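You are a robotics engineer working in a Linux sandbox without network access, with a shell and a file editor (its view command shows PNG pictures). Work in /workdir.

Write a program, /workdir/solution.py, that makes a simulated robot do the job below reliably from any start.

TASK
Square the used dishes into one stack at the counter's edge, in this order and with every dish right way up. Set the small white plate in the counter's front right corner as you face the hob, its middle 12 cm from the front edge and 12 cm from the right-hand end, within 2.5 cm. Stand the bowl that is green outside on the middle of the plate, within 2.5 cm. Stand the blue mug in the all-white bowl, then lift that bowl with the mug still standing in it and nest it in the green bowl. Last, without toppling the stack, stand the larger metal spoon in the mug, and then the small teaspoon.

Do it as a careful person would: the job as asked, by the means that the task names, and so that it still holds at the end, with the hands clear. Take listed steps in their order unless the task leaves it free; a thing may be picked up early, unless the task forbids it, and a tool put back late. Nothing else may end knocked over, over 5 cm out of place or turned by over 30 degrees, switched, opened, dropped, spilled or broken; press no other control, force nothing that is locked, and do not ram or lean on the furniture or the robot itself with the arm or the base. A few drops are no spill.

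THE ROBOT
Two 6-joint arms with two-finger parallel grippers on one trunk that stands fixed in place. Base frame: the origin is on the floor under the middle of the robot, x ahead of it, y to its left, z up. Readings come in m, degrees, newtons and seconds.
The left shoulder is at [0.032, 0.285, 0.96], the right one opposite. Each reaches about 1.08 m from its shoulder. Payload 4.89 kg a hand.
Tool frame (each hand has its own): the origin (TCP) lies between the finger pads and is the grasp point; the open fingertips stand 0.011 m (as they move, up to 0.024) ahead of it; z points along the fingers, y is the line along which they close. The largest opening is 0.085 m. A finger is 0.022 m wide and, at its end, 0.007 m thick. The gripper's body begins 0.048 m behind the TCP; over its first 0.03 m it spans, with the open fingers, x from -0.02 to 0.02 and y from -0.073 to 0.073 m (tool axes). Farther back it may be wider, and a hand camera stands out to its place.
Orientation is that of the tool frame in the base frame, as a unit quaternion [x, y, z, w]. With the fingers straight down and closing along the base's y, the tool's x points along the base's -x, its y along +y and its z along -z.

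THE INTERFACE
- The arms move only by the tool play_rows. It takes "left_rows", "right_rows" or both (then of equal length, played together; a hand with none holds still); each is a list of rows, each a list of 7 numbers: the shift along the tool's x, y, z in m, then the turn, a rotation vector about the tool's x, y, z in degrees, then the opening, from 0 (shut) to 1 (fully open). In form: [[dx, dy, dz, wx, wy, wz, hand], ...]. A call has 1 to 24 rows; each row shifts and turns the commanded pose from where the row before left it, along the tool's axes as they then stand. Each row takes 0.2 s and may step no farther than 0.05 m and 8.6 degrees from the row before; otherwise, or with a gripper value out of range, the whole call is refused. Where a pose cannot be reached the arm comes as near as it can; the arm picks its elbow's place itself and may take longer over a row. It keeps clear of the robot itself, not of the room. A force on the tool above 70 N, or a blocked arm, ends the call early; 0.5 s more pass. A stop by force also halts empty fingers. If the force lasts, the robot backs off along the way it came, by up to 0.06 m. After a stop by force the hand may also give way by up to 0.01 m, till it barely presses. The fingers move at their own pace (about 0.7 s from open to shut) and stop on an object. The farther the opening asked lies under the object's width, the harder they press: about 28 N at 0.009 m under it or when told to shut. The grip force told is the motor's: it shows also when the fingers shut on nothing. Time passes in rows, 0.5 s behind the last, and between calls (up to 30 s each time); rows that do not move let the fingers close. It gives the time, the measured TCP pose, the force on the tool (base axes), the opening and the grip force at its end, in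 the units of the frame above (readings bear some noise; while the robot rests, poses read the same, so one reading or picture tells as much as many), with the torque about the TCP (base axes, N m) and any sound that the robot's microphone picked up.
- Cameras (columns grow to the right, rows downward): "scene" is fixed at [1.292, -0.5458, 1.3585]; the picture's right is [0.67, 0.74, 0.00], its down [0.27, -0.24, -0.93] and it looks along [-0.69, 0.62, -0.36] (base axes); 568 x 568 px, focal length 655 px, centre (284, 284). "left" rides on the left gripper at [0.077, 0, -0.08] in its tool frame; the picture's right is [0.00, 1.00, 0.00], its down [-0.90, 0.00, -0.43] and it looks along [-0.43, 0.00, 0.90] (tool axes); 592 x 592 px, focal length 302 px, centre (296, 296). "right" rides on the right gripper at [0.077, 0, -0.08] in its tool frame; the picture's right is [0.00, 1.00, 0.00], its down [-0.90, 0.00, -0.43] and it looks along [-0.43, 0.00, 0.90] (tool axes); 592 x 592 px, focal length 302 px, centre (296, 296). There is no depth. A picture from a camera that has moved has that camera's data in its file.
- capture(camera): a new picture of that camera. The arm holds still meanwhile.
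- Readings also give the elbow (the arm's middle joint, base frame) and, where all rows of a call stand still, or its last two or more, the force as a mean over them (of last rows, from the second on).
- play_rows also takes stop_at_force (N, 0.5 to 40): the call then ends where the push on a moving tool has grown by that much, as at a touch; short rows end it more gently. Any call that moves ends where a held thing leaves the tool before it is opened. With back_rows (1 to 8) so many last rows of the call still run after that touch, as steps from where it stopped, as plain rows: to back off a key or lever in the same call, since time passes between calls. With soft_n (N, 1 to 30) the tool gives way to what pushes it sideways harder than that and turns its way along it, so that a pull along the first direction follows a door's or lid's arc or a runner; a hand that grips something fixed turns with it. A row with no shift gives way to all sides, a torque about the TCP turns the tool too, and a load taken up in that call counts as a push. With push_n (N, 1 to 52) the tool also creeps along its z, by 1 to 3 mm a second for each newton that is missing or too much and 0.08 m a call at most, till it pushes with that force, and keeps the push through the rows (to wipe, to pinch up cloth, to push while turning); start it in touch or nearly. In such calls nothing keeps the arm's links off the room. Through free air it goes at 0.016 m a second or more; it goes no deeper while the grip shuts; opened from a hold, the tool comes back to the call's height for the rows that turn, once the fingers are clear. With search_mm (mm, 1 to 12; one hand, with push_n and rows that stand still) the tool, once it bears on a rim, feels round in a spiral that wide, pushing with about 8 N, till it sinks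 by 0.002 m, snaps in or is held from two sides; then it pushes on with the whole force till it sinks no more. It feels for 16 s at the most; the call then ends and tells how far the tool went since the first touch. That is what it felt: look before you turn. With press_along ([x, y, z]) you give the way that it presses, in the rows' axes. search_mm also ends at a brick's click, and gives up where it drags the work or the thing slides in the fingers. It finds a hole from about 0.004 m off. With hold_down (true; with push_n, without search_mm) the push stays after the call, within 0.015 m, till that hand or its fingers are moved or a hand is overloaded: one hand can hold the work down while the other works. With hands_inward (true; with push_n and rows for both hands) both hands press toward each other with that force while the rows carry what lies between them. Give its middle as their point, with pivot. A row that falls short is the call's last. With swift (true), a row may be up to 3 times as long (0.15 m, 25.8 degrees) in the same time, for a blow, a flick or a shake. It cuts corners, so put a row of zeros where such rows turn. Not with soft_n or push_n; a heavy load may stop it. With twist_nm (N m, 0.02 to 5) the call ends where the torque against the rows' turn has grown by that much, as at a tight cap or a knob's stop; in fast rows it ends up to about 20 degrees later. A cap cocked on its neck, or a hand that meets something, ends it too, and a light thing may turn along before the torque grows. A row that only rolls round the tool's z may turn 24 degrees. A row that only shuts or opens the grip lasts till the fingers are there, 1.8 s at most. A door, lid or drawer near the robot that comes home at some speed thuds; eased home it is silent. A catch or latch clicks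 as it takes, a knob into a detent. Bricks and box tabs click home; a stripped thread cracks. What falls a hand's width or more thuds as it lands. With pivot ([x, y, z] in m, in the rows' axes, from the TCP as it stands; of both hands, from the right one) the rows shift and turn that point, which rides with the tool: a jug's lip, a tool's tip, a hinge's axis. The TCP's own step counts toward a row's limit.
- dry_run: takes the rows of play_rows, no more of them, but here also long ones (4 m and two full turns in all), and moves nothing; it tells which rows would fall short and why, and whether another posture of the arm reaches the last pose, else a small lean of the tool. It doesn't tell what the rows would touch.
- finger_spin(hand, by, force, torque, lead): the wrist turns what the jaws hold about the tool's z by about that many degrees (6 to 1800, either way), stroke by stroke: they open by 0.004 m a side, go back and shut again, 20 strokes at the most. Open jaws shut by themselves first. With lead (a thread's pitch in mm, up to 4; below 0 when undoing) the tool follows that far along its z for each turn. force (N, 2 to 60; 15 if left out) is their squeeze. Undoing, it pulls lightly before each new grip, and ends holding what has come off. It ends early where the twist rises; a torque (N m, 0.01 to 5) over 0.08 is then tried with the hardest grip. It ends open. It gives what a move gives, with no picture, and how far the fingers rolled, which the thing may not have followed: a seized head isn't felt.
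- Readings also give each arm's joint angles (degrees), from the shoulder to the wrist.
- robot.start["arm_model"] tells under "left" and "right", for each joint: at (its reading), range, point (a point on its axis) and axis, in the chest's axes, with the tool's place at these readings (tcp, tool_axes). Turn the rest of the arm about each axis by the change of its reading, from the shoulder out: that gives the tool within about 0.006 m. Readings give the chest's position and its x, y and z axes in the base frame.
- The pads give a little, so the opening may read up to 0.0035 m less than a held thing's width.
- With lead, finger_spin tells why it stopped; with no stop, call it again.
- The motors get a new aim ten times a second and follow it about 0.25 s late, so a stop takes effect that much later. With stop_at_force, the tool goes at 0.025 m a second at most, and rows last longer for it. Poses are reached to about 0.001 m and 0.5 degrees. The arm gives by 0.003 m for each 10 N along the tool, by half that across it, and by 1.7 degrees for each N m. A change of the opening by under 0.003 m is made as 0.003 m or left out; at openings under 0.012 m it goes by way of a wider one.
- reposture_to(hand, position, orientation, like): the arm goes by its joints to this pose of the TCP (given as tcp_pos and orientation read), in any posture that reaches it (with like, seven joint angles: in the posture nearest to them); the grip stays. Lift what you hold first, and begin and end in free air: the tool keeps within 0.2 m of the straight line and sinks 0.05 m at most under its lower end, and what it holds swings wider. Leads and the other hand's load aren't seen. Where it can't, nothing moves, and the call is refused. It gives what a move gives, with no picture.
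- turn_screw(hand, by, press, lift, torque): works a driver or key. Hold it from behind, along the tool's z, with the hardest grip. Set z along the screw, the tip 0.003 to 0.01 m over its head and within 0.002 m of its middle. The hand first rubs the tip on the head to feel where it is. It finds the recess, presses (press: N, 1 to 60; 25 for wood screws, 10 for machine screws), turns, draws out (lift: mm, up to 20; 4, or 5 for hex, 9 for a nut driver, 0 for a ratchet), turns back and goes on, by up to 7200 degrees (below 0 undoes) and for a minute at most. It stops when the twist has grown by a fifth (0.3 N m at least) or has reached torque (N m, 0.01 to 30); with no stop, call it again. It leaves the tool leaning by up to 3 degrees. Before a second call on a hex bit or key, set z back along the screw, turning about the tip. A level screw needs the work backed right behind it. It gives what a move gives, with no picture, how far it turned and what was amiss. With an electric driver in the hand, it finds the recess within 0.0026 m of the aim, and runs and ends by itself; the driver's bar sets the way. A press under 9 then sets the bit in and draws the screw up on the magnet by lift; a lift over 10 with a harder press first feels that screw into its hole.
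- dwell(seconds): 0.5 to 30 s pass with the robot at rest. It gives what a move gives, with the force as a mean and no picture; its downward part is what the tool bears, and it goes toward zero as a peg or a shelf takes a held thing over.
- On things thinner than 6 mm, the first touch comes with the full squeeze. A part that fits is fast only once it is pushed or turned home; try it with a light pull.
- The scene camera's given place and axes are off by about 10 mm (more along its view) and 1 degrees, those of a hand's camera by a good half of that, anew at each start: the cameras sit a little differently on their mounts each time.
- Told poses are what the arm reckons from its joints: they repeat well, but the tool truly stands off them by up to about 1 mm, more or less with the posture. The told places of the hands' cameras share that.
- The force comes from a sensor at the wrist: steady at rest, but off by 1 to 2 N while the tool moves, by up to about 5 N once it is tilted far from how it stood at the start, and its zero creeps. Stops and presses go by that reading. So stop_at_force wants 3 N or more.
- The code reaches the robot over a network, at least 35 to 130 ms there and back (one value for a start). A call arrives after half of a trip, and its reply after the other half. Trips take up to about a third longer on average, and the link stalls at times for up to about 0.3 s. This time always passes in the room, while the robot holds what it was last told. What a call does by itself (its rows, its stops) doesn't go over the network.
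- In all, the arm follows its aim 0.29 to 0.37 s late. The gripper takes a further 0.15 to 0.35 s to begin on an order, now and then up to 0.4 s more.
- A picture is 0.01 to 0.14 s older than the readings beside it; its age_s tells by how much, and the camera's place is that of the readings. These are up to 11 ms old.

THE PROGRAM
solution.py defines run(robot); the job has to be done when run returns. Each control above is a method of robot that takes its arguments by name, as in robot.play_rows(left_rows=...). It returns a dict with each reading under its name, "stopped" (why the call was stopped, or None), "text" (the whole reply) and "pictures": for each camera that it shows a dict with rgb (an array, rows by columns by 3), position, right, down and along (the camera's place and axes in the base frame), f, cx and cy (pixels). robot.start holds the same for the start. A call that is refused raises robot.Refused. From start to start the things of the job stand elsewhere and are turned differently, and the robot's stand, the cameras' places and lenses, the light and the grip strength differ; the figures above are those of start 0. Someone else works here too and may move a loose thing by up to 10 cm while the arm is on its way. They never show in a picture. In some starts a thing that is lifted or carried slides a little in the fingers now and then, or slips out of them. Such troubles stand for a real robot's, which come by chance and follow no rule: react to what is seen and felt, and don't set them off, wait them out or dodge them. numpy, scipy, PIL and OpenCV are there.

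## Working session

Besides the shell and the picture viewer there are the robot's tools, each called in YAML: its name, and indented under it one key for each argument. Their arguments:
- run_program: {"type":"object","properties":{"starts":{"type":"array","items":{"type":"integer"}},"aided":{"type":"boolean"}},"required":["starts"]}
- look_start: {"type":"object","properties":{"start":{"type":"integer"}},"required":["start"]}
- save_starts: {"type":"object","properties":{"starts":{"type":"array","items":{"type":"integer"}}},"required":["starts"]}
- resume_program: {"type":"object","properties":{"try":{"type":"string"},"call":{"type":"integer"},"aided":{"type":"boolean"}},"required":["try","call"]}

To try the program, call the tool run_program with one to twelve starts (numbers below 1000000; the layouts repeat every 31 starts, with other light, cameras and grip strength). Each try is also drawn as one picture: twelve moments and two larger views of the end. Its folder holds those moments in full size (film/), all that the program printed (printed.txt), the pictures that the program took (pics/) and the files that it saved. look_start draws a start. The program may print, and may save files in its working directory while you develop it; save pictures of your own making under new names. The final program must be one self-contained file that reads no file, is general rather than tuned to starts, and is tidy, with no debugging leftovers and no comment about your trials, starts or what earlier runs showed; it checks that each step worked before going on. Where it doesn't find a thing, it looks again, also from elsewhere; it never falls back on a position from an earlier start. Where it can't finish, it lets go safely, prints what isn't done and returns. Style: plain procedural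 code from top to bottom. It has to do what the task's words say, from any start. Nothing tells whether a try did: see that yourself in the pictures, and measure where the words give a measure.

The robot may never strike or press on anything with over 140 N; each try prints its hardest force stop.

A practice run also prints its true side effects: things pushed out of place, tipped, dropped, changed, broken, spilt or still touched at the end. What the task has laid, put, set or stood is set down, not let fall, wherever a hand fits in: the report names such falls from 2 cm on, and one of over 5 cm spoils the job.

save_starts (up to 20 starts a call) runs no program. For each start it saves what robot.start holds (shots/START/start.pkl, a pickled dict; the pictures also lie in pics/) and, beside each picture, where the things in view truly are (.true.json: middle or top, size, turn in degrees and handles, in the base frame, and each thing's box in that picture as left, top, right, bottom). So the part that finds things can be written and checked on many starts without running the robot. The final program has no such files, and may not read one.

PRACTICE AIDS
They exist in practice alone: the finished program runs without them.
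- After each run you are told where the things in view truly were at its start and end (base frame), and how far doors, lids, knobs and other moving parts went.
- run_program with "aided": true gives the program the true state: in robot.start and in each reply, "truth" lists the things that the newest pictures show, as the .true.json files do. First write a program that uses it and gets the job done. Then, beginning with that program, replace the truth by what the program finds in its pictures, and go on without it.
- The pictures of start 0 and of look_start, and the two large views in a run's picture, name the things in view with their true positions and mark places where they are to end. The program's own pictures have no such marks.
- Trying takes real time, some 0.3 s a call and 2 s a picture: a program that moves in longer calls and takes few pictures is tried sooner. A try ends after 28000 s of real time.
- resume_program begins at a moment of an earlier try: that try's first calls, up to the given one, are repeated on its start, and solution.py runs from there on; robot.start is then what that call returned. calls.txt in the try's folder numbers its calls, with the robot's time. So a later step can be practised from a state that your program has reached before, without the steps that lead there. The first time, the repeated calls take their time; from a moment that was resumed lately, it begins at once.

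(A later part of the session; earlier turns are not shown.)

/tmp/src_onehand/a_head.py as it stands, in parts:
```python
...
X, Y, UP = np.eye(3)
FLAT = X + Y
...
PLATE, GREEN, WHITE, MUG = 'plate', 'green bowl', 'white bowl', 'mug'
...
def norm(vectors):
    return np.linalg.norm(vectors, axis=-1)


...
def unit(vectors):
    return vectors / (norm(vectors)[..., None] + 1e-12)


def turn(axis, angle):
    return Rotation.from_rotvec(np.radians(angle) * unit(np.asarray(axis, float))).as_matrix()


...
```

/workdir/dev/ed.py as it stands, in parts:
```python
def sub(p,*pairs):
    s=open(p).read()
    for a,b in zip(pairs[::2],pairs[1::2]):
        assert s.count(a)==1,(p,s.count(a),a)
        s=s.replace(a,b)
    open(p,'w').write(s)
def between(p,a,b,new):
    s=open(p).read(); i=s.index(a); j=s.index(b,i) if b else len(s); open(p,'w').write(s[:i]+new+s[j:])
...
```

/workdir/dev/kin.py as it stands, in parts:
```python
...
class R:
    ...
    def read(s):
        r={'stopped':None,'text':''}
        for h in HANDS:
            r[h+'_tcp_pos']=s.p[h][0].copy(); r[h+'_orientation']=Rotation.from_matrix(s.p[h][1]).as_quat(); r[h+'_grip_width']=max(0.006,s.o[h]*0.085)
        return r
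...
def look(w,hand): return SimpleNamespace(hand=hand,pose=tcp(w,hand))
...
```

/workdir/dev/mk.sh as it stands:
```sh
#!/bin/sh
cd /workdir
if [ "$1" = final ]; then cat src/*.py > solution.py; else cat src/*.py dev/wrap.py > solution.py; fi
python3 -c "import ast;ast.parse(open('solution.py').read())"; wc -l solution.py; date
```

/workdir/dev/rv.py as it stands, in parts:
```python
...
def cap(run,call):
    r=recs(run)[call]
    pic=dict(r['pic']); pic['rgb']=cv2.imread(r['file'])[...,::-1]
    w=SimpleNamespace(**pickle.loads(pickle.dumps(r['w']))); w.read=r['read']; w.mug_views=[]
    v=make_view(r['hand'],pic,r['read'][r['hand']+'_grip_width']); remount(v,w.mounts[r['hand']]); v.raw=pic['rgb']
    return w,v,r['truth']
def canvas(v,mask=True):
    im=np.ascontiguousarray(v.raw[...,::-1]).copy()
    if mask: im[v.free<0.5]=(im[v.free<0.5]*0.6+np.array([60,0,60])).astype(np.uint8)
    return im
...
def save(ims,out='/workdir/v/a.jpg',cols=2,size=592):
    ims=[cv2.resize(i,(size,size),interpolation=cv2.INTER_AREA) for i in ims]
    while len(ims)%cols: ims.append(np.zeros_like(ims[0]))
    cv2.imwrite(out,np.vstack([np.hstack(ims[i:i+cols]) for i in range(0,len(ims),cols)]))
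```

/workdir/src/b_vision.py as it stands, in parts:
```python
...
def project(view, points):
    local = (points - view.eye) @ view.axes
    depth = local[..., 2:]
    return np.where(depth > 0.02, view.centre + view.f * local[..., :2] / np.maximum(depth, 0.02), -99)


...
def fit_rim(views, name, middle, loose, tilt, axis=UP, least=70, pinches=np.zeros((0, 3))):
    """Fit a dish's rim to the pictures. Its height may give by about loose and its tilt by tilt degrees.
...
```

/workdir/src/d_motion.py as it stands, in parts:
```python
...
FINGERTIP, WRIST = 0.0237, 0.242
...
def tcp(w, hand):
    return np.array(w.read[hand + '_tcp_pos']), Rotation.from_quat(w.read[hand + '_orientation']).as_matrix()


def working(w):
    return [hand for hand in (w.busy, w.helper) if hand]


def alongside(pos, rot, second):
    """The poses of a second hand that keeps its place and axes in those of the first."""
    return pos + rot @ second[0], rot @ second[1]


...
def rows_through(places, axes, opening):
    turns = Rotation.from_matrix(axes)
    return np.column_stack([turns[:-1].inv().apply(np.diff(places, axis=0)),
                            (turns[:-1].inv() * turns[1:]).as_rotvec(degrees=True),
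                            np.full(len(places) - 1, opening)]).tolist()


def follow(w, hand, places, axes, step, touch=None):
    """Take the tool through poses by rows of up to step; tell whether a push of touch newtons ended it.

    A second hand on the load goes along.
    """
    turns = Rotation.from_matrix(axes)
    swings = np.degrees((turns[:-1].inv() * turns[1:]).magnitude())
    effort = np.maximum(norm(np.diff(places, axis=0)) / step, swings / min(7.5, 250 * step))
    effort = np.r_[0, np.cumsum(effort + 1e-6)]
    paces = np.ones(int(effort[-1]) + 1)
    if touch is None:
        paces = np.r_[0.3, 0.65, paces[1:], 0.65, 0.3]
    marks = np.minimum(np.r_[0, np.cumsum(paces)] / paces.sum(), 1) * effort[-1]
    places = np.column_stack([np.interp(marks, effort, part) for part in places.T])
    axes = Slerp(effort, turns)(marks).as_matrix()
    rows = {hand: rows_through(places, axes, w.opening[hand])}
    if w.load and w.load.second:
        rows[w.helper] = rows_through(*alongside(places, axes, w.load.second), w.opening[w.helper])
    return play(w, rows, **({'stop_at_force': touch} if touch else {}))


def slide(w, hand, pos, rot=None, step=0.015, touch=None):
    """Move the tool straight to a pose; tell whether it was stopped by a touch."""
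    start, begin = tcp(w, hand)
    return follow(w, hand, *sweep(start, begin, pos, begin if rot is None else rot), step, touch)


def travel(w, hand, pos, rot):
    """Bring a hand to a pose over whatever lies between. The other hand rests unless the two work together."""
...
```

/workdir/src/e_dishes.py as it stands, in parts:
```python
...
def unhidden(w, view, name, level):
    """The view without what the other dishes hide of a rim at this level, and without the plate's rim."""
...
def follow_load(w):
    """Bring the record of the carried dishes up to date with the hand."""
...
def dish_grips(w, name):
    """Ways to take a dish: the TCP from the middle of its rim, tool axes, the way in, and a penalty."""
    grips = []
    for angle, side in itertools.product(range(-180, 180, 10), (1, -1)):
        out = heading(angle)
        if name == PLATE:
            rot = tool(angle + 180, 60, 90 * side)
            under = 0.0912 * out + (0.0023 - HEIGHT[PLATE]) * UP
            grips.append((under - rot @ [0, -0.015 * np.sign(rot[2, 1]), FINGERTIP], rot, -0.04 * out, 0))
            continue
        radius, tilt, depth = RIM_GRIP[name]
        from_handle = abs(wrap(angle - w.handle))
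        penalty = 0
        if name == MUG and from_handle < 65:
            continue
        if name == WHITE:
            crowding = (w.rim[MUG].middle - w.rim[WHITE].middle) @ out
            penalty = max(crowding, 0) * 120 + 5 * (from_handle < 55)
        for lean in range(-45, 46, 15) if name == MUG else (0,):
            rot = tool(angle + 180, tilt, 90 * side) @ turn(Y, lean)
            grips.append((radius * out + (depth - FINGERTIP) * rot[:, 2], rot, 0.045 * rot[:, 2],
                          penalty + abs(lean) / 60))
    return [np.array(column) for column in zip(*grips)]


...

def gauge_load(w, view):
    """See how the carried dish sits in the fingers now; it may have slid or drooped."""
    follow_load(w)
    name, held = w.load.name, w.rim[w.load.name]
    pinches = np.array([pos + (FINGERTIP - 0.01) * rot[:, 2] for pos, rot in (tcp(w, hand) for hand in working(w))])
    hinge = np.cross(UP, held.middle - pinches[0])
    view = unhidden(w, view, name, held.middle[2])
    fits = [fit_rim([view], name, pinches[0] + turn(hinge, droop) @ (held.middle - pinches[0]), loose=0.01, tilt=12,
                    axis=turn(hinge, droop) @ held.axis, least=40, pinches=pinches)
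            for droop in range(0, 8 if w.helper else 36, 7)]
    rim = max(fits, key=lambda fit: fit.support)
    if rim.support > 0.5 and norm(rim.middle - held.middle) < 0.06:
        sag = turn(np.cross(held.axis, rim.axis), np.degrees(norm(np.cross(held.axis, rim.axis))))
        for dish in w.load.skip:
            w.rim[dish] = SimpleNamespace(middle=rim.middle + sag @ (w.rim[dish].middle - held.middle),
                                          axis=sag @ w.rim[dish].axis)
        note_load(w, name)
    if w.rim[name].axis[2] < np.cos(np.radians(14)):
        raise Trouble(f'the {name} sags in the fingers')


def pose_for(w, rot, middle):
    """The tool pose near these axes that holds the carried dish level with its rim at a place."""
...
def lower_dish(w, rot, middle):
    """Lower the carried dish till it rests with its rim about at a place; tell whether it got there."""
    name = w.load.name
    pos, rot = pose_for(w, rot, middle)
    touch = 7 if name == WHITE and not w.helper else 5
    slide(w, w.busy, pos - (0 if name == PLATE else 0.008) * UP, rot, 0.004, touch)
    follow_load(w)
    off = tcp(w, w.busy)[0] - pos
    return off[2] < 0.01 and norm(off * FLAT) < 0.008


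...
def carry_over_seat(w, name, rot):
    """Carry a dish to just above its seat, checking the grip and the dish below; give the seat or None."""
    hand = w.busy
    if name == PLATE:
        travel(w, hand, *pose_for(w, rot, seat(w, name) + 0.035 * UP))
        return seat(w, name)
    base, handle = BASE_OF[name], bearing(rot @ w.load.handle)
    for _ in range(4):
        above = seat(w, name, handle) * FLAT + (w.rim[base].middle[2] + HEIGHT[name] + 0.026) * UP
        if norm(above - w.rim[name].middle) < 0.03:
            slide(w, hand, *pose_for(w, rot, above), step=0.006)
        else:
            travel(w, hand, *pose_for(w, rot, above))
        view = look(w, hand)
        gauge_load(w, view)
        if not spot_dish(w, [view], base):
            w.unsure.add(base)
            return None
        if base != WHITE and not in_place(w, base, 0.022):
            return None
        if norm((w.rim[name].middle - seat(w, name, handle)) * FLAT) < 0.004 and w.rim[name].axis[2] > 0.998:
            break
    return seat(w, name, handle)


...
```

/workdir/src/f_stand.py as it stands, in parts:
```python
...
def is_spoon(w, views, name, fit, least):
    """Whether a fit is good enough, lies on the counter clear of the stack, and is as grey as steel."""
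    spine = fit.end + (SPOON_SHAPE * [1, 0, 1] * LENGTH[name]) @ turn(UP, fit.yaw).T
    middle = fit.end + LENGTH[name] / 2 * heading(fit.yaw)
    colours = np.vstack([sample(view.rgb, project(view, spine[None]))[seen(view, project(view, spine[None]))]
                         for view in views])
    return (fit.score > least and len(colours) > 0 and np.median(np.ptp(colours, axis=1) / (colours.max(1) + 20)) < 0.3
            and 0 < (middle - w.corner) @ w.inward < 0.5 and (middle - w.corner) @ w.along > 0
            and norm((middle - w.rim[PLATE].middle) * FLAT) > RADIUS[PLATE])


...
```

```bash
cd /workdir; cat dev/ed.py; python3 - <<'E'
exec(open('/workdir/dev/ed.py').read())
sub(F,"""            and 0 < (middle - w.corner) @ w.inward < 0.5 and (middle - w.corner) @ w.along > 0
""","""            and -0.04 < (middle - w.corner) @ w.inward < 0.5 and (middle - w.corner) @ w.along > -0.02
""")
sub(D,"""        rows[w.helper] = rows_through(*alongside(places, axes, w.load.second), w.opening[w.helper])
""","""        places, axes = alongside(places, axes, w.load.second)
        places += (tcp(w, w.helper)[0] - places[0]) * np.linspace(1, 0, len(places))[:, None]
        rows[w.helper] = rows_through(places, axes, w.opening[w.helper])
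""","""    A second hand on the load goes along.
""","""    A second hand on the load goes along, and makes up for what it has drifted.
""")
between(E,"def gauge_load(","    rim = max(fits, key=lambda fit: fit.support)",'''def gauge_load(w, view):
    """See how a dish that hangs in one hand sits in its fingers now; it may have slid or drooped."""
    follow_load(w)
    holding = [hand for hand in working(w) if w.read[hand + '_grip_width'] > 0.001]
    if len(holding) != 1:
        return
    name, held = w.load.name, w.rim[w.load.name]
    pos, rot = tcp(w, holding[0])
    pinch = pos + (FINGERTIP - 0.01) * rot[:, 2]
    droops = [turn(np.cross(UP, held.middle - pinch), angle) for angle in range(0, 36, 7)]
    view = unhidden(w, view, name, held.middle[2])
    fits = [fit_rim([view], name, pinch + droop @ (held.middle - pinch), loose=0.01, tilt=12,
                    axis=droop @ held.axis, least=40, pinches=pinch[None]) for droop in droops]
''')
sub(E,"""        if norm(above - w.rim[name].middle) < 0.03:
            slide(w, hand, *pose_for(w, rot, above), step=0.006)
        else:
            travel(w, hand, *pose_for(w, rot, above))
""","""        if norm(above - w.rim[name].middle) > 0.03:
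            travel(w, hand, *pose_for(w, rot, above))
        slide(w, hand, *pose_for(w, rot, above), step=0.006)
""","""    if name == WHITE:
        gauge_load(w, look(w, hand))
""","""    if name == WHITE and not w.helper:
        gauge_load(w, look(w, hand))
""")
E
sed -n '/^def gauge_load/,/^def pose_for/p' src/e_dishes.py; sh dev/mk.sh
```

```text
def sub(p,*pairs):
    s=open(p).read()
    for a,b in zip(pairs[::2],pairs[1::2]):
        assert s.count(a)==1,(p,s.count(a),a)
        s=s.replace(a,b)
    open(p,'w').write(s)
def between(p,a,b,new):
    s=open(p).read(); i=s.index(a); j=s.index(b,i) if b else len(s); open(p,'w').write(s[:i]+new+s[j:])
A,B,C,D,E,F=['/workdir/src/'+n+'.py' for n in 'a_head b_vision c_spoons d_motion e_dishes f_stand'.split()]
def gauge_load(w, view):
    """See how a dish that hangs in one hand sits in its fingers now; it may have slid or drooped."""
    follow_load(w)
    holding = [hand for hand in working(w) if w.read[hand + '_grip_width'] > 0.001]
    if len(holding) != 1:
        return
    name, held = w.load.name, w.rim[w.load.name]
    pos, rot = tcp(w, holding[0])
    pinch = pos + (FINGERTIP - 0.01) * rot[:, 2]
    droops = [turn(np.cross(UP, held.middle - pinch), angle) for angle in range(0, 36, 7)]
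    view = unhidden(w, view, name, held.middle[2])
    fits = [fit_rim([view], name, pinch + droop @ (held.middle - pinch), loose=0.01, tilt=12,
                    axis=droop @ held.axis, least=40, pinches=pinch[None]) for droop in droops]
    rim = max(fits, key=lambda fit: fit.support)
    if rim.support > 0.5 and norm(rim.middle - held.middle) < 0.06:
        sag = turn(np.cross(held.axis, rim.axis), np.degrees(norm(np.cross(held.axis, rim.axis))))
        for dish in w.load.skip:
            w.rim[dish] = SimpleNamespace(middle=rim.middle + sag @ (w.rim[dish].middle - held.middle),
                                          axis=sag @ w.rim[dish].axis)
        note_load(w, name)
    if w.rim[name].axis[2] < np.cos(np.radians(14)):
        raise Trouble(f'the {name} sags in the fingers')


def pose_for(w, rot, middle):
1560 solution.py
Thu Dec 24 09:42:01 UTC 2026
```

run_program:
  starts: [18,15,13,11]
  aided: true

```text
start 18: the program ran to its end; ended at 518 s after 219 calls; force stops 0; side effects: none; picture: runs/028_start18/film.png
truly, at the start (base frame, m): side plate middle [0.535, -0.02, 0.92], turned -90.0 degrees; counter front strip top [0.535, 0.7, 0.91], turned -90.0 degrees; scrap bowl middle [0.7, 0.14, 0.944], turned -90.0 degrees; mug middle [0.841, -0.325, 0.957], turned -39.0 degrees; cereal bowl middle [0.515, 0.2, 0.944], turned -90.0 degrees; spoon middle [0.568, 0.504, 0.919], turned 36.0 degrees; teaspoon middle [0.415, 0.459, 0.917], turned 92.0 degrees; front right knob middle [0.71, 0.4, 0.93], turned to 0.0 degrees (shut 0.0, open 240.0); back right knob middle [0.71, 0.51, 0.93], turned to 0.0 degrees (shut 0.0, open 240.0)
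truly, at the end (base frame, m): side plate middle [0.525, -0.274, 0.92], turned -89.0 degrees; counter front strip top [0.535, 0.7, 0.91], turned -90.0 degrees; scrap bowl middle [0.525, -0.272, 0.95], turned -90.0 degrees; mug middle [0.54, -0.271, 1.001], turned -10.0 degrees; cereal bowl middle [0.527, -0.271, 0.975], turned -74.0 degrees; spoon middle [0.551, -0.255, 1.037], turned -173.0 degrees; teaspoon middle [0.549, -0.267, 1.029], turned -123.0 degrees
truly, parts that move: front right knob turns from 0 (shut) to 240 (open) degrees: 0 at the start, 0 to 0 on the way, 0 at the end; back right knob turns from 0 (shut) to 240 (open) degrees: 0 at the start, 0 to 0 on the way, 0 at the end; oven temperature dial turns from 0 (shut) to 260 (open) degrees: 0 at the start, 0 to 0 on the way, 0 at the end; warming knob turns from 0 (shut) to 240 (open) degrees: 0 at the start, 0 to 0 on the way, 0 at the end; oven mode dial turns from 0 (shut) to 270 (open) degrees: 0 at the start, 0 to 0 on the way, 0 at the end; top utensil unit drawer slides from 0 (shut) to 475 (open) mm: 0 at the start, 0 to 0 on the way, 0 at the end; second utensil unit drawer slides from 0 (shut) to 475 (open) mm: 0 at the start, 0 to 0 on the way, 0 at the end; back left knob turns from 0 (shut) to 240 (open) degrees: 0 at the start, 0 to 0 on the way, 0 at the end
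Trouble: something is in the way of the plate.
Trouble: the teaspoon is not seen in the mug.
The teaspoon touched the floor of the mug and is not on the counter: the other spoon hides it.
The stack stands in the corner with both spoons in the mug.

start 15: the program ran to its end; ended at 349 s after 147 calls; force stops 0; side effects: none; picture: runs/028_start15/film.png
truly, at the start (base frame, m): side plate middle [0.523, -0.052, 0.92], turned 2.0 degrees; counter front strip top [0.535, 0.7, 0.91], turned -90.0 degrees; scrap bowl middle [0.685, 0.208, 0.944], turned -3.0 degrees; mug middle [0.696, -0.23, 0.957], turned 178.0 degrees; cereal bowl middle [0.515, 0.2, 0.944], turned -90.0 degrees; spoon middle [0.536, 0.603, 0.919], turned -116.0 degrees; teaspoon middle [0.508, 0.337, 0.917], turned 9.0 degrees
truly, at the end (base frame, m): side plate middle [0.522, -0.278, 0.92], turned 1.0 degrees; counter front strip top [0.535, 0.7, 0.91], turned -90.0 degrees; scrap bowl middle [0.522, -0.276, 0.95], turned -3.0 degrees; mug middle [0.512, -0.278, 1.001], turned -178.0 degrees; cereal bowl middle [0.524, -0.275, 0.975], turned -90.0 degrees; spoon middle [0.525, -0.316, 1.036], turned 84.0 degrees; teaspoon middle [0.551, -0.304, 1.024], turned 111.0 degrees
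truly, parts that move: front right knob turns from 0 (shut) to 240 (open) degrees: 0 at the start, 0 to 0 on the way, 0 at the end; top utensil unit drawer slides from 0 (shut) to 475 (open) mm: 0 at the start, 0 to 0 on the way, 0 at the end; back right knob turns from 0 (shut) to 240 (open) degrees: 0 at the start, 0 to 0 on the way, 0 at the end; oven temperature dial turns from 0 (shut) to 260 (open) degrees: 0 at the start, 0 to 0 on the way, 0 at the end; warming knob turns from 0 (shut) to 240 (open) degrees: 0 at the start, 0 to 0 on the way, 0 at the end; back left knob turns from 0 (shut) to 240 (open) degrees: 0 at the start, 0 to 0 on the way, 0 at the end; oven mode dial turns from 0 (shut) to 270 (open) degrees: 0 at the start, 0 to 0 on the way, 0 at the end; front left knob turns from 0 (shut) to 240 (open) degrees: 0 at the start, 0 to 0 on the way, 0 at the end
The stack stands in the corner with both spoons in the mug.

start 13: the program ran to its end; ended at 399 s after 173 calls; force stops 0; side effects: none; picture: runs/028_start13/film.png
truly, at the start (base frame, m): side plate middle [0.557, -0.142, 0.92], turned -175.0 degrees; counter front strip top [0.535, 0.7, 0.91], turned -90.0 degrees; scrap bowl middle [0.7, 0.14, 0.944], turned -90.0 degrees; mug middle [0.839, -0.358, 0.957], turned -159.0 degrees; cereal bowl middle [0.494, 0.155, 0.944], turned -36.0 degrees; spoon middle [0.548, 0.533, 0.919], turned 49.0 degrees; teaspoon middle [0.472, 0.374, 0.917], turned 158.0 degrees
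truly, at the end (base frame, m): side plate middle [0.523, -0.279, 0.92], turned -175.0 degrees; counter front strip top [0.535, 0.7, 0.91], turned -90.0 degrees; scrap bowl middle [0.521, -0.277, 0.95], turned -90.0 degrees; mug middle [0.509, -0.28, 1.0], turned -160.0 degrees; cereal bowl middle [0.521, -0.274, 0.975], turned -39.0 degrees; spoon middle [0.522, -0.301, 1.035], turned 76.0 degrees; teaspoon middle [0.548, -0.297, 1.025], turned 149.0 degrees
truly, parts that move: front right knob turns from 0 (shut) to 240 (open) degrees: 0 at the start, 0 to 0 on the way, 0 at the end; top utensil unit drawer slides from 0 (shut) to 475 (open) mm: 0 at the start, 0 to 0 on the way, 0 at the end; back right knob turns from 0 (shut) to 240 (open) degrees: 0 at the start, 0 to 0 on the way, 0 at the end; oven temperature dial turns from 0 (shut) to 260 (open) degrees: 0 at the start, 0 to 0 on the way, 0 at the end; warming knob turns from 0 (shut) to 240 (open) degrees: 0 at the start, 0 to 0 on the way, 0 at the end; back left knob turns from 0 (shut) to 240 (open) degrees: 0 at the start, 0 to 0 on the way, 0 at the end
Trouble: the teaspoon slipped out of the fingers.
The stack stands in the corner with both spoons in the mug.

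start 11: the program ran to its end; ended at 371 s after 150 calls; force stops 0; side effects: none; picture: runs/028_start11/film.png
truly, at the start (base frame, m): side plate middle [0.51, -0.167, 0.92], turned 86.0 degrees; counter front strip top [0.535, 0.65, 0.91], turned -90.0 degrees; scrap bowl middle [0.7, 0.09, 0.944], turned -90.0 degrees; mug middle [0.701, -0.317, 0.957], turned -101.0 degrees; cereal bowl middle [0.491, 0.108, 0.944], turned 19.0 degrees; spoon middle [0.575, 0.545, 0.919], turned -138.0 degrees; teaspoon middle [0.507, 0.309, 0.917], turned 80.0 degrees
truly, at the end (base frame, m): side plate middle [0.522, -0.323, 0.92], turned 78.0 degrees; counter front strip top [0.535, 0.65, 0.91], turned -90.0 degrees; scrap bowl middle [0.52, -0.323, 0.95], turned -90.0 degrees; mug middle [0.509, -0.329, 1.0], turned -163.0 degrees; cereal bowl middle [0.521, -0.323, 0.975], turned 19.0 degrees; spoon middle [0.524, -0.353, 1.033], turned 80.0 degrees; teaspoon middle [0.55, -0.349, 1.025], turned 135.0 degrees; oven mode dial middle [0.393, 0.82, 0.816], turned to 0.0 degrees (shut 0.0, open 270.0); back left knob middle [0.71, 0.84, 0.93], turned to 0.0 degrees (shut 0.0, open 240.0)
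truly, parts that move: oven mode dial turns from 0 (shut) to 270 (open) degrees: 0 at the start, 0 to 0 on the way, 0 at the end; back left knob turns from 0 (shut) to 240 (open) degrees: 0 at the start, 0 to 0 on the way, 0 at the end; front right knob turns from 0 (shut) to 240 (open) degrees: 0 at the start, 0 to 0 on the way, 0 at the end; back right knob turns from 0 (shut) to 240 (open) degrees: 0 at the start, 0 to 0 on the way, 0 at the end; top utensil unit drawer slides from 0 (shut) to 475 (open) mm: 0 at the start, 0 to 0 on the way, 0 at the end; oven temperature dial turns from 0 (shut) to 260 (open) degrees: 0 at the start, 0 to 0 on the way, 0 at the end; warming knob turns from 0 (shut) to 240 (open) degrees: 0 at the start, 0 to 0 on the way, 0 at the end; store cupboard door turns from 0 (shut) to 108 (open) degrees: 0 at the start, 0 to 0 on the way, 0 at the end
Trouble: something is in the way of the plate.
The stack stands in the corner with both spoons in the mug.
```

```bash
cd /workdir; for r in 028_start18 028_start11; do echo == $r; awk '/PLAN plate/{f=1} f{print} /PLAN green/{if(f) exit}' runs/$r/log.txt | cut -c1-175 | head -16; done; grep -n "handles\|PRINT" runs/028_start18/log.txt | cut -c1-160; for r in 028_start15 028_start13; do awk '/PLAN white/{f=1} f{print} /PLAN large/{if(f) exit}' runs/$r/log.txt | cut -c1-150 | sed -n '8,24p'; echo; done
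```

```text
== 028_start18
[23] PLAN plate [('right', -70, -160)] spin 0 handle 320
[25] spot plate True sup [1.0] [533.9 -19.  929.7] tilt 0.2 err[-1.1  1.  -0.3] T(yaw -90 tilt 0) 
[26]    . right n15 [0.5832, -0.1553, 0.9427] F [2.2, -2.7, 1.9] w 0.0159 gf 0.0 in row 15 (right hand): TOUCH; the
[26] PRINT Trouble: something is in the way of the plate.
[27]    . right n3 [0.5832, -0.1549, 0.943] F [2.4, -1.8, 1.6] w 0.0188 gf 0.0 
[28] PLAN plate [('right', -110, 160)] spin 0 handle 320
[30] MOVED side plate [535. -20. 920.] -> [578. -72. 920.] tilt 0
[30] spot plate True sup [0.31, 1.0] [577.8 -70.2 929.7] tilt 0.4 err[-0.2  1.8 -0.3] T(yaw -89 tilt 0) 
[30] PLAN plate [('right', -100, 170)] spin 0 handle 320
[32] spot plate True sup [1.0] [577.3 -70.1 929.7] tilt 0.4 err[-0.7  1.9 -0.3] T(yaw -89 tilt 0) 
[33]    . right n14 [0.5519, -0.2109, 0.9378] F [2.5, -0.8, -1.2] w 0.0159 gf 0.0 
[34] spot plate True sup [1.0] [577.4 -70.1 929.7] tilt 0.3 err[-0.6  1.9 -0.3] T(yaw -89 tilt 0) 
[35]    . right n8 [0.5599, -0.1725, 0.9363] F [2.2, -1.3, -1.6] w 0.0159 gf 0.1 
[36]    . right n3 [0.5598, -0.1725, 0.9361] F [2.2, -1.6, -1.8] w 0.0036 gf 21.4 
[37]    . right n7 [0.5593, -0.1732, 0.961] F [2.0, -1.3, -1.8] w 0.0044 gf 22.2 
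[37] route right zmax 0.977 zmed 0.976 n 18
== 028_start11
[23] PLAN plate [('right', -80, -170)] spin 0 handle 260
[25] spot plate True sup [0.99] [ 509.8 -167.3  930.7] tilt 0.3 err[-0.2 -0.3  0.7] T(yaw 86 tilt 0) 
[26]    . right n14 [0.5354, -0.3104, 0.9415] F [-0.6, -0.8, 4.2] w 0.0152 gf 0.0 in row 14 (right hand): TOUCH; the
[26] PRINT Trouble: something is in the way of the plate.
[27]    . right n3 [0.5353, -0.3099, 0.9426] F [1.1, -1.7, 5.2] w 0.0176 gf 0.0 
[28] PLAN plate [('right', -90, 0)] spin 0 handle 260
[31] MOVED side plate [ 510. -167.  920.] -> [ 512. -248.  920.] tilt 0
[31] spot plate True sup [0.19, 0.98] [ 511.8 -248.   930.7] tilt 0.2 err[-0.2 -0.   0.7] T(yaw 77 tilt 0) 
[31] PLAN plate [('right', -90, 0)] spin 0 handle 260
[33] spot plate True sup [0.99] [ 511.9 -249.   930.7] tilt 0.1 err[-0.1 -1.   0.7] T(yaw 77 tilt 0) 
[34]    . right n14 [0.5121, -0.3933, 0.9391] F [-0.2, -0.3, 1.0] w 0.0152 gf 0.1 
[35] spot plate True sup [1.0] [ 511.9 -249.3  930.7] tilt 0.1 err[-0.1 -1.3  0.7] T(yaw 77 tilt 0) 
[36]    . right n8 [0.5125, -0.3537, 0.9371] F [-0.6, -0.7, 1.6] w 0.0152 gf 0.0 
[37]    . right n3 [0.5126, -0.3538, 0.937] F [0.1, -1.1, 1.3] w 0.0032 gf 18.1 
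[38]    . right n7 [0.5123, -0.354, 0.9621] F [-0.5, -0.3, -2.1] w 0.0044 gf 19.2 
[38] route right zmax 0.977 zmed 0.976 n 9
10:[26] PRINT Trouble: something is in the way of the plate.
114:[129] handles [7] T(yaw -173 tilt 59) T(yaw 92 tilt 0) T(yaw -11 tilt 9)
139:[154] handles [9] T(yaw -173 tilt 59) T(yaw -123 tilt 97) T(yaw -10 tilt 9)
141:[156] handles [10] T(yaw -173 tilt 59) T(yaw -123 tilt 97) T(yaw -10 tilt 9)
143:[158] handles [17] T(yaw -173 tilt 59) T(yaw -123 tilt 97) T(yaw -10 tilt 9)
144:[158] PRINT Trouble: the teaspoon is not seen in the mug.
174:[218] PRINT The teaspoon touched the floor of the mug and is not on the counter: the other spoon hides it.
175:[219] PRINT The stack stands in the corner with both spoons in the mug.
[77]    . left n3 [0.5154, 0.2753, 0.9824] F [-3.7, 1.8, 1.1] w 0.0055 gf 23.4 
[77]    . right n3 [0.515, 0.1262, 0.9828] F [0.5, -0.6, 0.3] w 0.0055 gf 24.1 
[78]    . left n7 [0.5149, 0.2755, 1.007] F [-1.1, 0.1, -2.6] w 0.0055 gf 24.1 
[78]    . right n7 [0.5152, 0.1261, 1.0073] F [0.4, -0.6, -3.0] w 0.0055 gf 24.5 
[78] route right zmax 1.082 zmed 1.045 n 36
[79]    . left n24 [0.5726, -0.0289, 1.0607] F [-3.2, -1.7, -5.0] w 0.0062 gf 24.6 
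[79]    . right n24 [0.5718, -0.1781, 1.0542] F [0.9, 2.9, -0.5] w 0.0051 gf 23.4 
[80]    . left n14 [0.5243, -0.2006, 1.0875] F [-2.8, -3.4, -6.5] w 0.0066 gf 24.9 
[80]    . right n14 [0.5238, -0.3498, 1.0773] F [0.1, 4.6, 1.5] w 0.0051 gf 23.6 
[81]    . left n4 [0.5242, -0.1993, 1.0854] F [-2.4, -2.1, -2.8] w 0.0062 gf 24.3 
[81]    . right n4 [0.5234, -0.349, 1.0807] F [1.1, 3.0, -2.2] w 0.0051 gf 23.3 
[82] gauge white bowl sup [] [-0.2 68.4 29.4] tilt 0.6 err[ 0.6 -1.6 -0.6] T(yaw -90 tilt 2)
[82] spot green bowl True sup [0.86] [ 523.3 -274.3  984.9] tilt 0.2 err[1.3 1.7 0.9] T(yaw -3 tilt 0) 
[83]    . left n19 [0.5243, -0.1999, 1.0143] F [-2.2, 0.0, -1.6] w 0.0059 gf 24.0 in row 19 (right hand): TOUCH; the
[83]    . right n19 [0.5237, -0.3497, 1.0139] F [-0.4, 1.1, -1.2] w 0.0055 gf 23.4 in row 19 (right hand): TOUCH; the
[84]    . left n3 [0.5252, -0.2008, 1.0144] F [-1.7, -0.6, 1.0] w 0.0207 gf 0.0 
[84]    . right n3 [0.5232, -0.3492, 1.0138] F [-0.6, 0.5, -0.1] w 0.0207 gf 0.1 

[77]    . left n3 [0.4691, 0.2256, 0.9836] F [0.1, 3.3, 0.6] w 0.0048 gf 21.3 
[77]    . right n3 [0.5201, 0.0845, 0.9838] F [0.5, -3.5, 0.7] w 0.0048 gf 21.0 
[78]    . left n7 [0.4691, 0.2256, 1.0077] F [0.3, 1.3, -3.8] w 0.0052 gf 21.1 
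[78]    . right n7 [0.5198, 0.084, 1.0078] F [0.4, -0.8, -2.6] w 0.0048 gf 20.8 
[78] route right zmax 1.083 zmed 1.046 n 33
[79]    . left n24 [0.5316, -0.066, 1.0855] F [-0.9, 0.0, -5.1] w 0.0056 gf 22.3 
[79]    . right n24 [0.5792, -0.2087, 1.0806] F [0.6, 1.2, -1.0] w 0.004 gf 20.2 
[80]    . left n11 [0.4966, -0.2054, 1.0898] F [-3.3, 6.3, -2.7] w 0.004 gf 20.0 
[80]    . right n11 [0.5437, -0.35, 1.0802] F [2.6, -5.5, -2.8] w 0.004 gf 20.2 
[81]    . left n4 [0.4979, -0.2043, 1.0843] F [-4.0, 10.0, -1.8] w 0.0036 gf 19.0 
[81]    . right n4 [0.5474, -0.3483, 1.0824] F [4.3, -9.6, -3.5] w 0.0048 gf 21.2 
[82] gauge white bowl sup [] [-0.2 68.3 31. ] tilt 0.4 err[-1.8  0.2  2. ] T(yaw -39 tilt 2)
[82] spot green bowl True sup [0.86] [ 521.5 -276.8  984.9] tilt 2.0 err[0.5 1.2 0.9] T(yaw -89 tilt 0) 
[83]    . left n20 [0.4978, -0.2046, 1.0452] F [-1.2, 1.6, -1.7] w 0.0036 gf 19.7 in row 12 (left hand): TOUCH; the 
[83]    . right n20 [0.5477, -0.3483, 1.0438] F [1.8, -1.4, -4.5] w 0.0048 gf 20.6 in row 12 (left hand): TOUCH; the 
[83] route right zmax 1.088 zmed 1.085 n 6
[84]    . left n7 [0.4962, -0.2044, 1.0846] F [-2.8, 5.0, -1.4] w 0.0036 gf 18.7 
```

View /workdir/runs/028_start18/film.png

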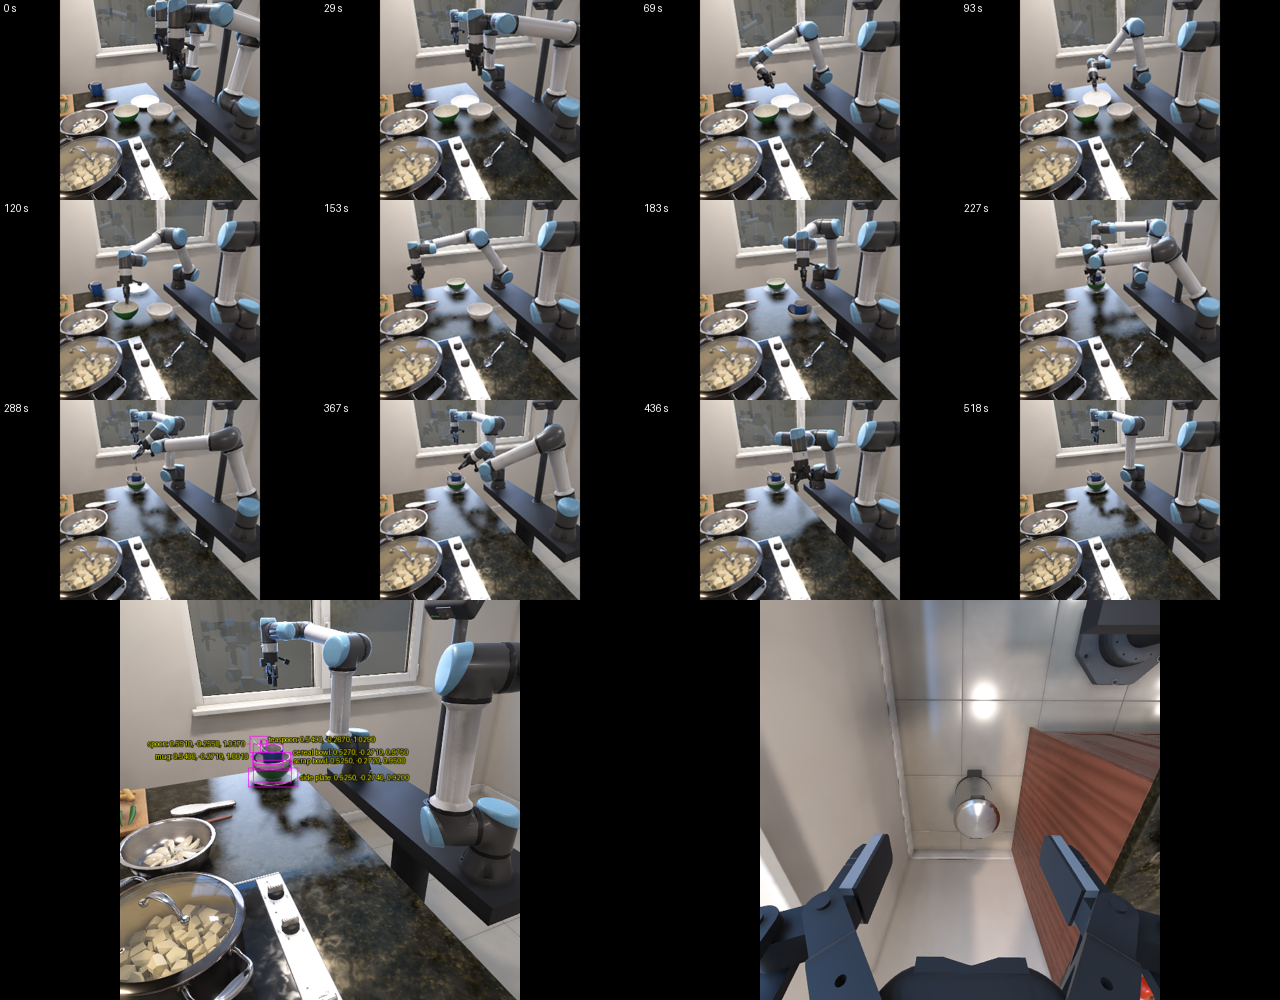

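```bash
cd /workdir; cat > /tmp/t.py <<'E'
exec(open('/workdir/dev/rv.py').read())
ims=[]
for c in (154,156,158):
    w,v,T=cap('028_start18',c)
    im=canvas(v,False); p=project(v,w.rim[MUG].middle).astype(int)
    ims.append(im[max(0,p[1]-110):p[1]+110,max(0,p[0]-110):p[0]+110])
save(ims,cols=3,size=440)
E
python3 /tmp/t.py; awk '/PLAN white/{f=1} f{print} /PLAN large/{if(f) exit}' runs/028_start13/log.txt | cut -c1-150 | sed -n '24,40p'
```

```text
[84]    . left n7 [0.4962, -0.2044, 1.0846] F [-2.8, 5.0, -1.4] w 0.0036 gf 18.7 
[84]    . right n7 [0.5479, -0.348, 1.0846] F [2.6, -4.3, -3.7] w 0.004 gf 20.4 
[85]    . left n4 [0.4964, -0.2044, 1.0833] F [-4.7, 7.6, -1.8] w 0.0036 gf 18.9 
[85]    . right n4 [0.5473, -0.3484, 1.0837] F [5.3, -7.5, -3.6] w 0.004 gf 20.5 
[86] gauge white bowl sup [] [-0.2 68.3 31. ] tilt 0.3 err[ 0.1 -0.9  5.1] T(yaw -40 tilt 2)
[86] spot green bowl True sup [0.84] [ 521.3 -276.8  984.9] tilt 1.8 err[0.3 1.2 0.9] T(yaw -89 tilt 0) 
[87]    . left n20 [0.4954, -0.2036, 1.0466] F [-1.8, 2.9, -3.3] w 0.0036 gf 19.2 in row 11 (left hand): TOUCH; the 
[87]    . right n20 [0.5473, -0.3489, 1.0492] F [1.6, -2.8, -2.6] w 0.0036 gf 19.8 in row 11 (left hand): TOUCH; the 
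[87] route right zmax 1.083 zmed 1.083 n 6
[88]    . left n6 [0.4965, -0.2047, 1.0846] F [-4.9, 9.5, -3.0] w 0.0036 gf 19.6 
[88]    . right n6 [0.548, -0.3499, 1.0836] F [5.2, -9.5, -3.2] w 0.0036 gf 19.0 
[89]    . left n4 [0.4968, -0.2038, 1.0842] F [-7.7, 14.2, -3.0] w 0.0036 gf 19.2 
[89]    . right n4 [0.5475, -0.349, 1.084] F [7.5, -14.3, -4.0] w 0.0036 gf 19.4 
[90] gauge white bowl sup [] [-0.2 68.3 31. ] tilt 0.3 err[ 1.3 -2.5  6.9] T(yaw -40 tilt 1)
[90] spot green bowl True sup [0.88] [ 521.1 -276.8  984.9] tilt 1.8 err[0.1 1.2 0.9] T(yaw -89 tilt 0) 
[91]    . left n20 [0.4956, -0.2024, 1.0225] F [-1.1, 1.6, -3.0] w 0.0036 gf 19.2 in row 18 (right hand): TOUCH; the
[91]    . right n20 [0.5477, -0.3469, 1.0218] F [1.1, -0.7, -2.6] w 0.0036 gf 19.1 in row 18 (right hand): TOUCH; the
```

View /workdir/v/a.jpg

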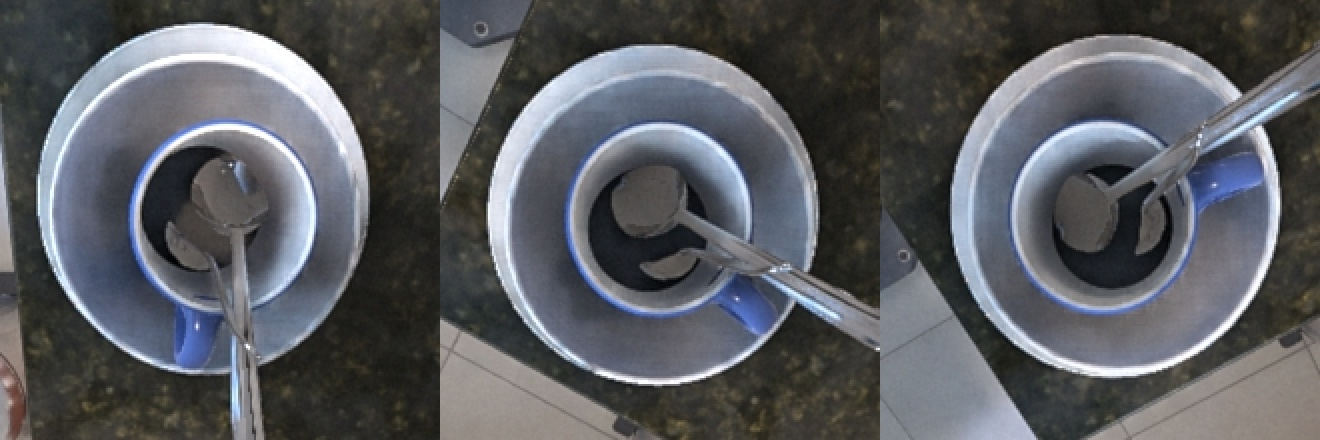

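```bash
cd /workdir; python3 - <<'E'
exec(open('/workdir/dev/ed.py').read())
sub(D,"""        places, axes = alongside(places, axes, w.load.second)
        places += (tcp(w, w.helper)[0] - places[0]) * np.linspace(1, 0, len(places))[:, None]
        rows[w.helper] = rows_through(places, axes, w.opening[w.helper])
""","""        places, axes = alongside(places, axes, w.load.second)
        places += helper_trim(w) * np.linspace(0, 1, len(places))[:, None]
        rows[w.helper] = rows_through(places, axes, w.opening[w.helper])
""","""    A second hand on the load goes along, and makes up for what it has drifted.
""","""    A second hand on the load goes along.
""","def follow(w, hand,",'''def helper_trim(w):
    """The shift that brings the second hand on a load level again and eases its push against the first."""
    place = alongside(*tcp(w, w.busy), w.load.second)[0]
    apart = unit(place - tcp(w, w.busy)[0])
    push = np.subtract(w.read[w.helper + '_wrist_force'], w.read[w.busy + '_wrist_force']) @ apart / 2
    return (place - tcp(w, w.helper)[0]) * UP + 0.0003 * push * apart


def follow(w, hand,''')
sub(E,"""    touch = 7 if name == WHITE and not w.helper else 5
    slide(w, w.busy, pos - (0 if name == PLATE else 0.008) * UP, rot, 0.004, touch)
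""","""    slide(w, w.busy, pos - (0 if name == PLATE else 0.008) * UP, rot, 0.004, touch=7 if name == WHITE else 5)
""","    return off[2] < 0.01 and norm(off * FLAT) < 0.008","    return off[2] < (0.016 if w.helper else 0.01) and norm(off * FLAT) < 0.008")
E
grep -n "wrist_force" dev/kin.py | head; sh dev/mk.sh
```

```text
1567 solution.py
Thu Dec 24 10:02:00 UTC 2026
```

```bash
cd /workdir; grep -n "grip_width" dev/kin.py | head
```

```text
17:            r[h+'_tcp_pos']=s.p[h][0].copy(); r[h+'_orientation']=Rotation.from_matrix(s.p[h][1]).as_quat(); r[h+'_grip_width']=max(0.006,s.o[h]*0.085)
```

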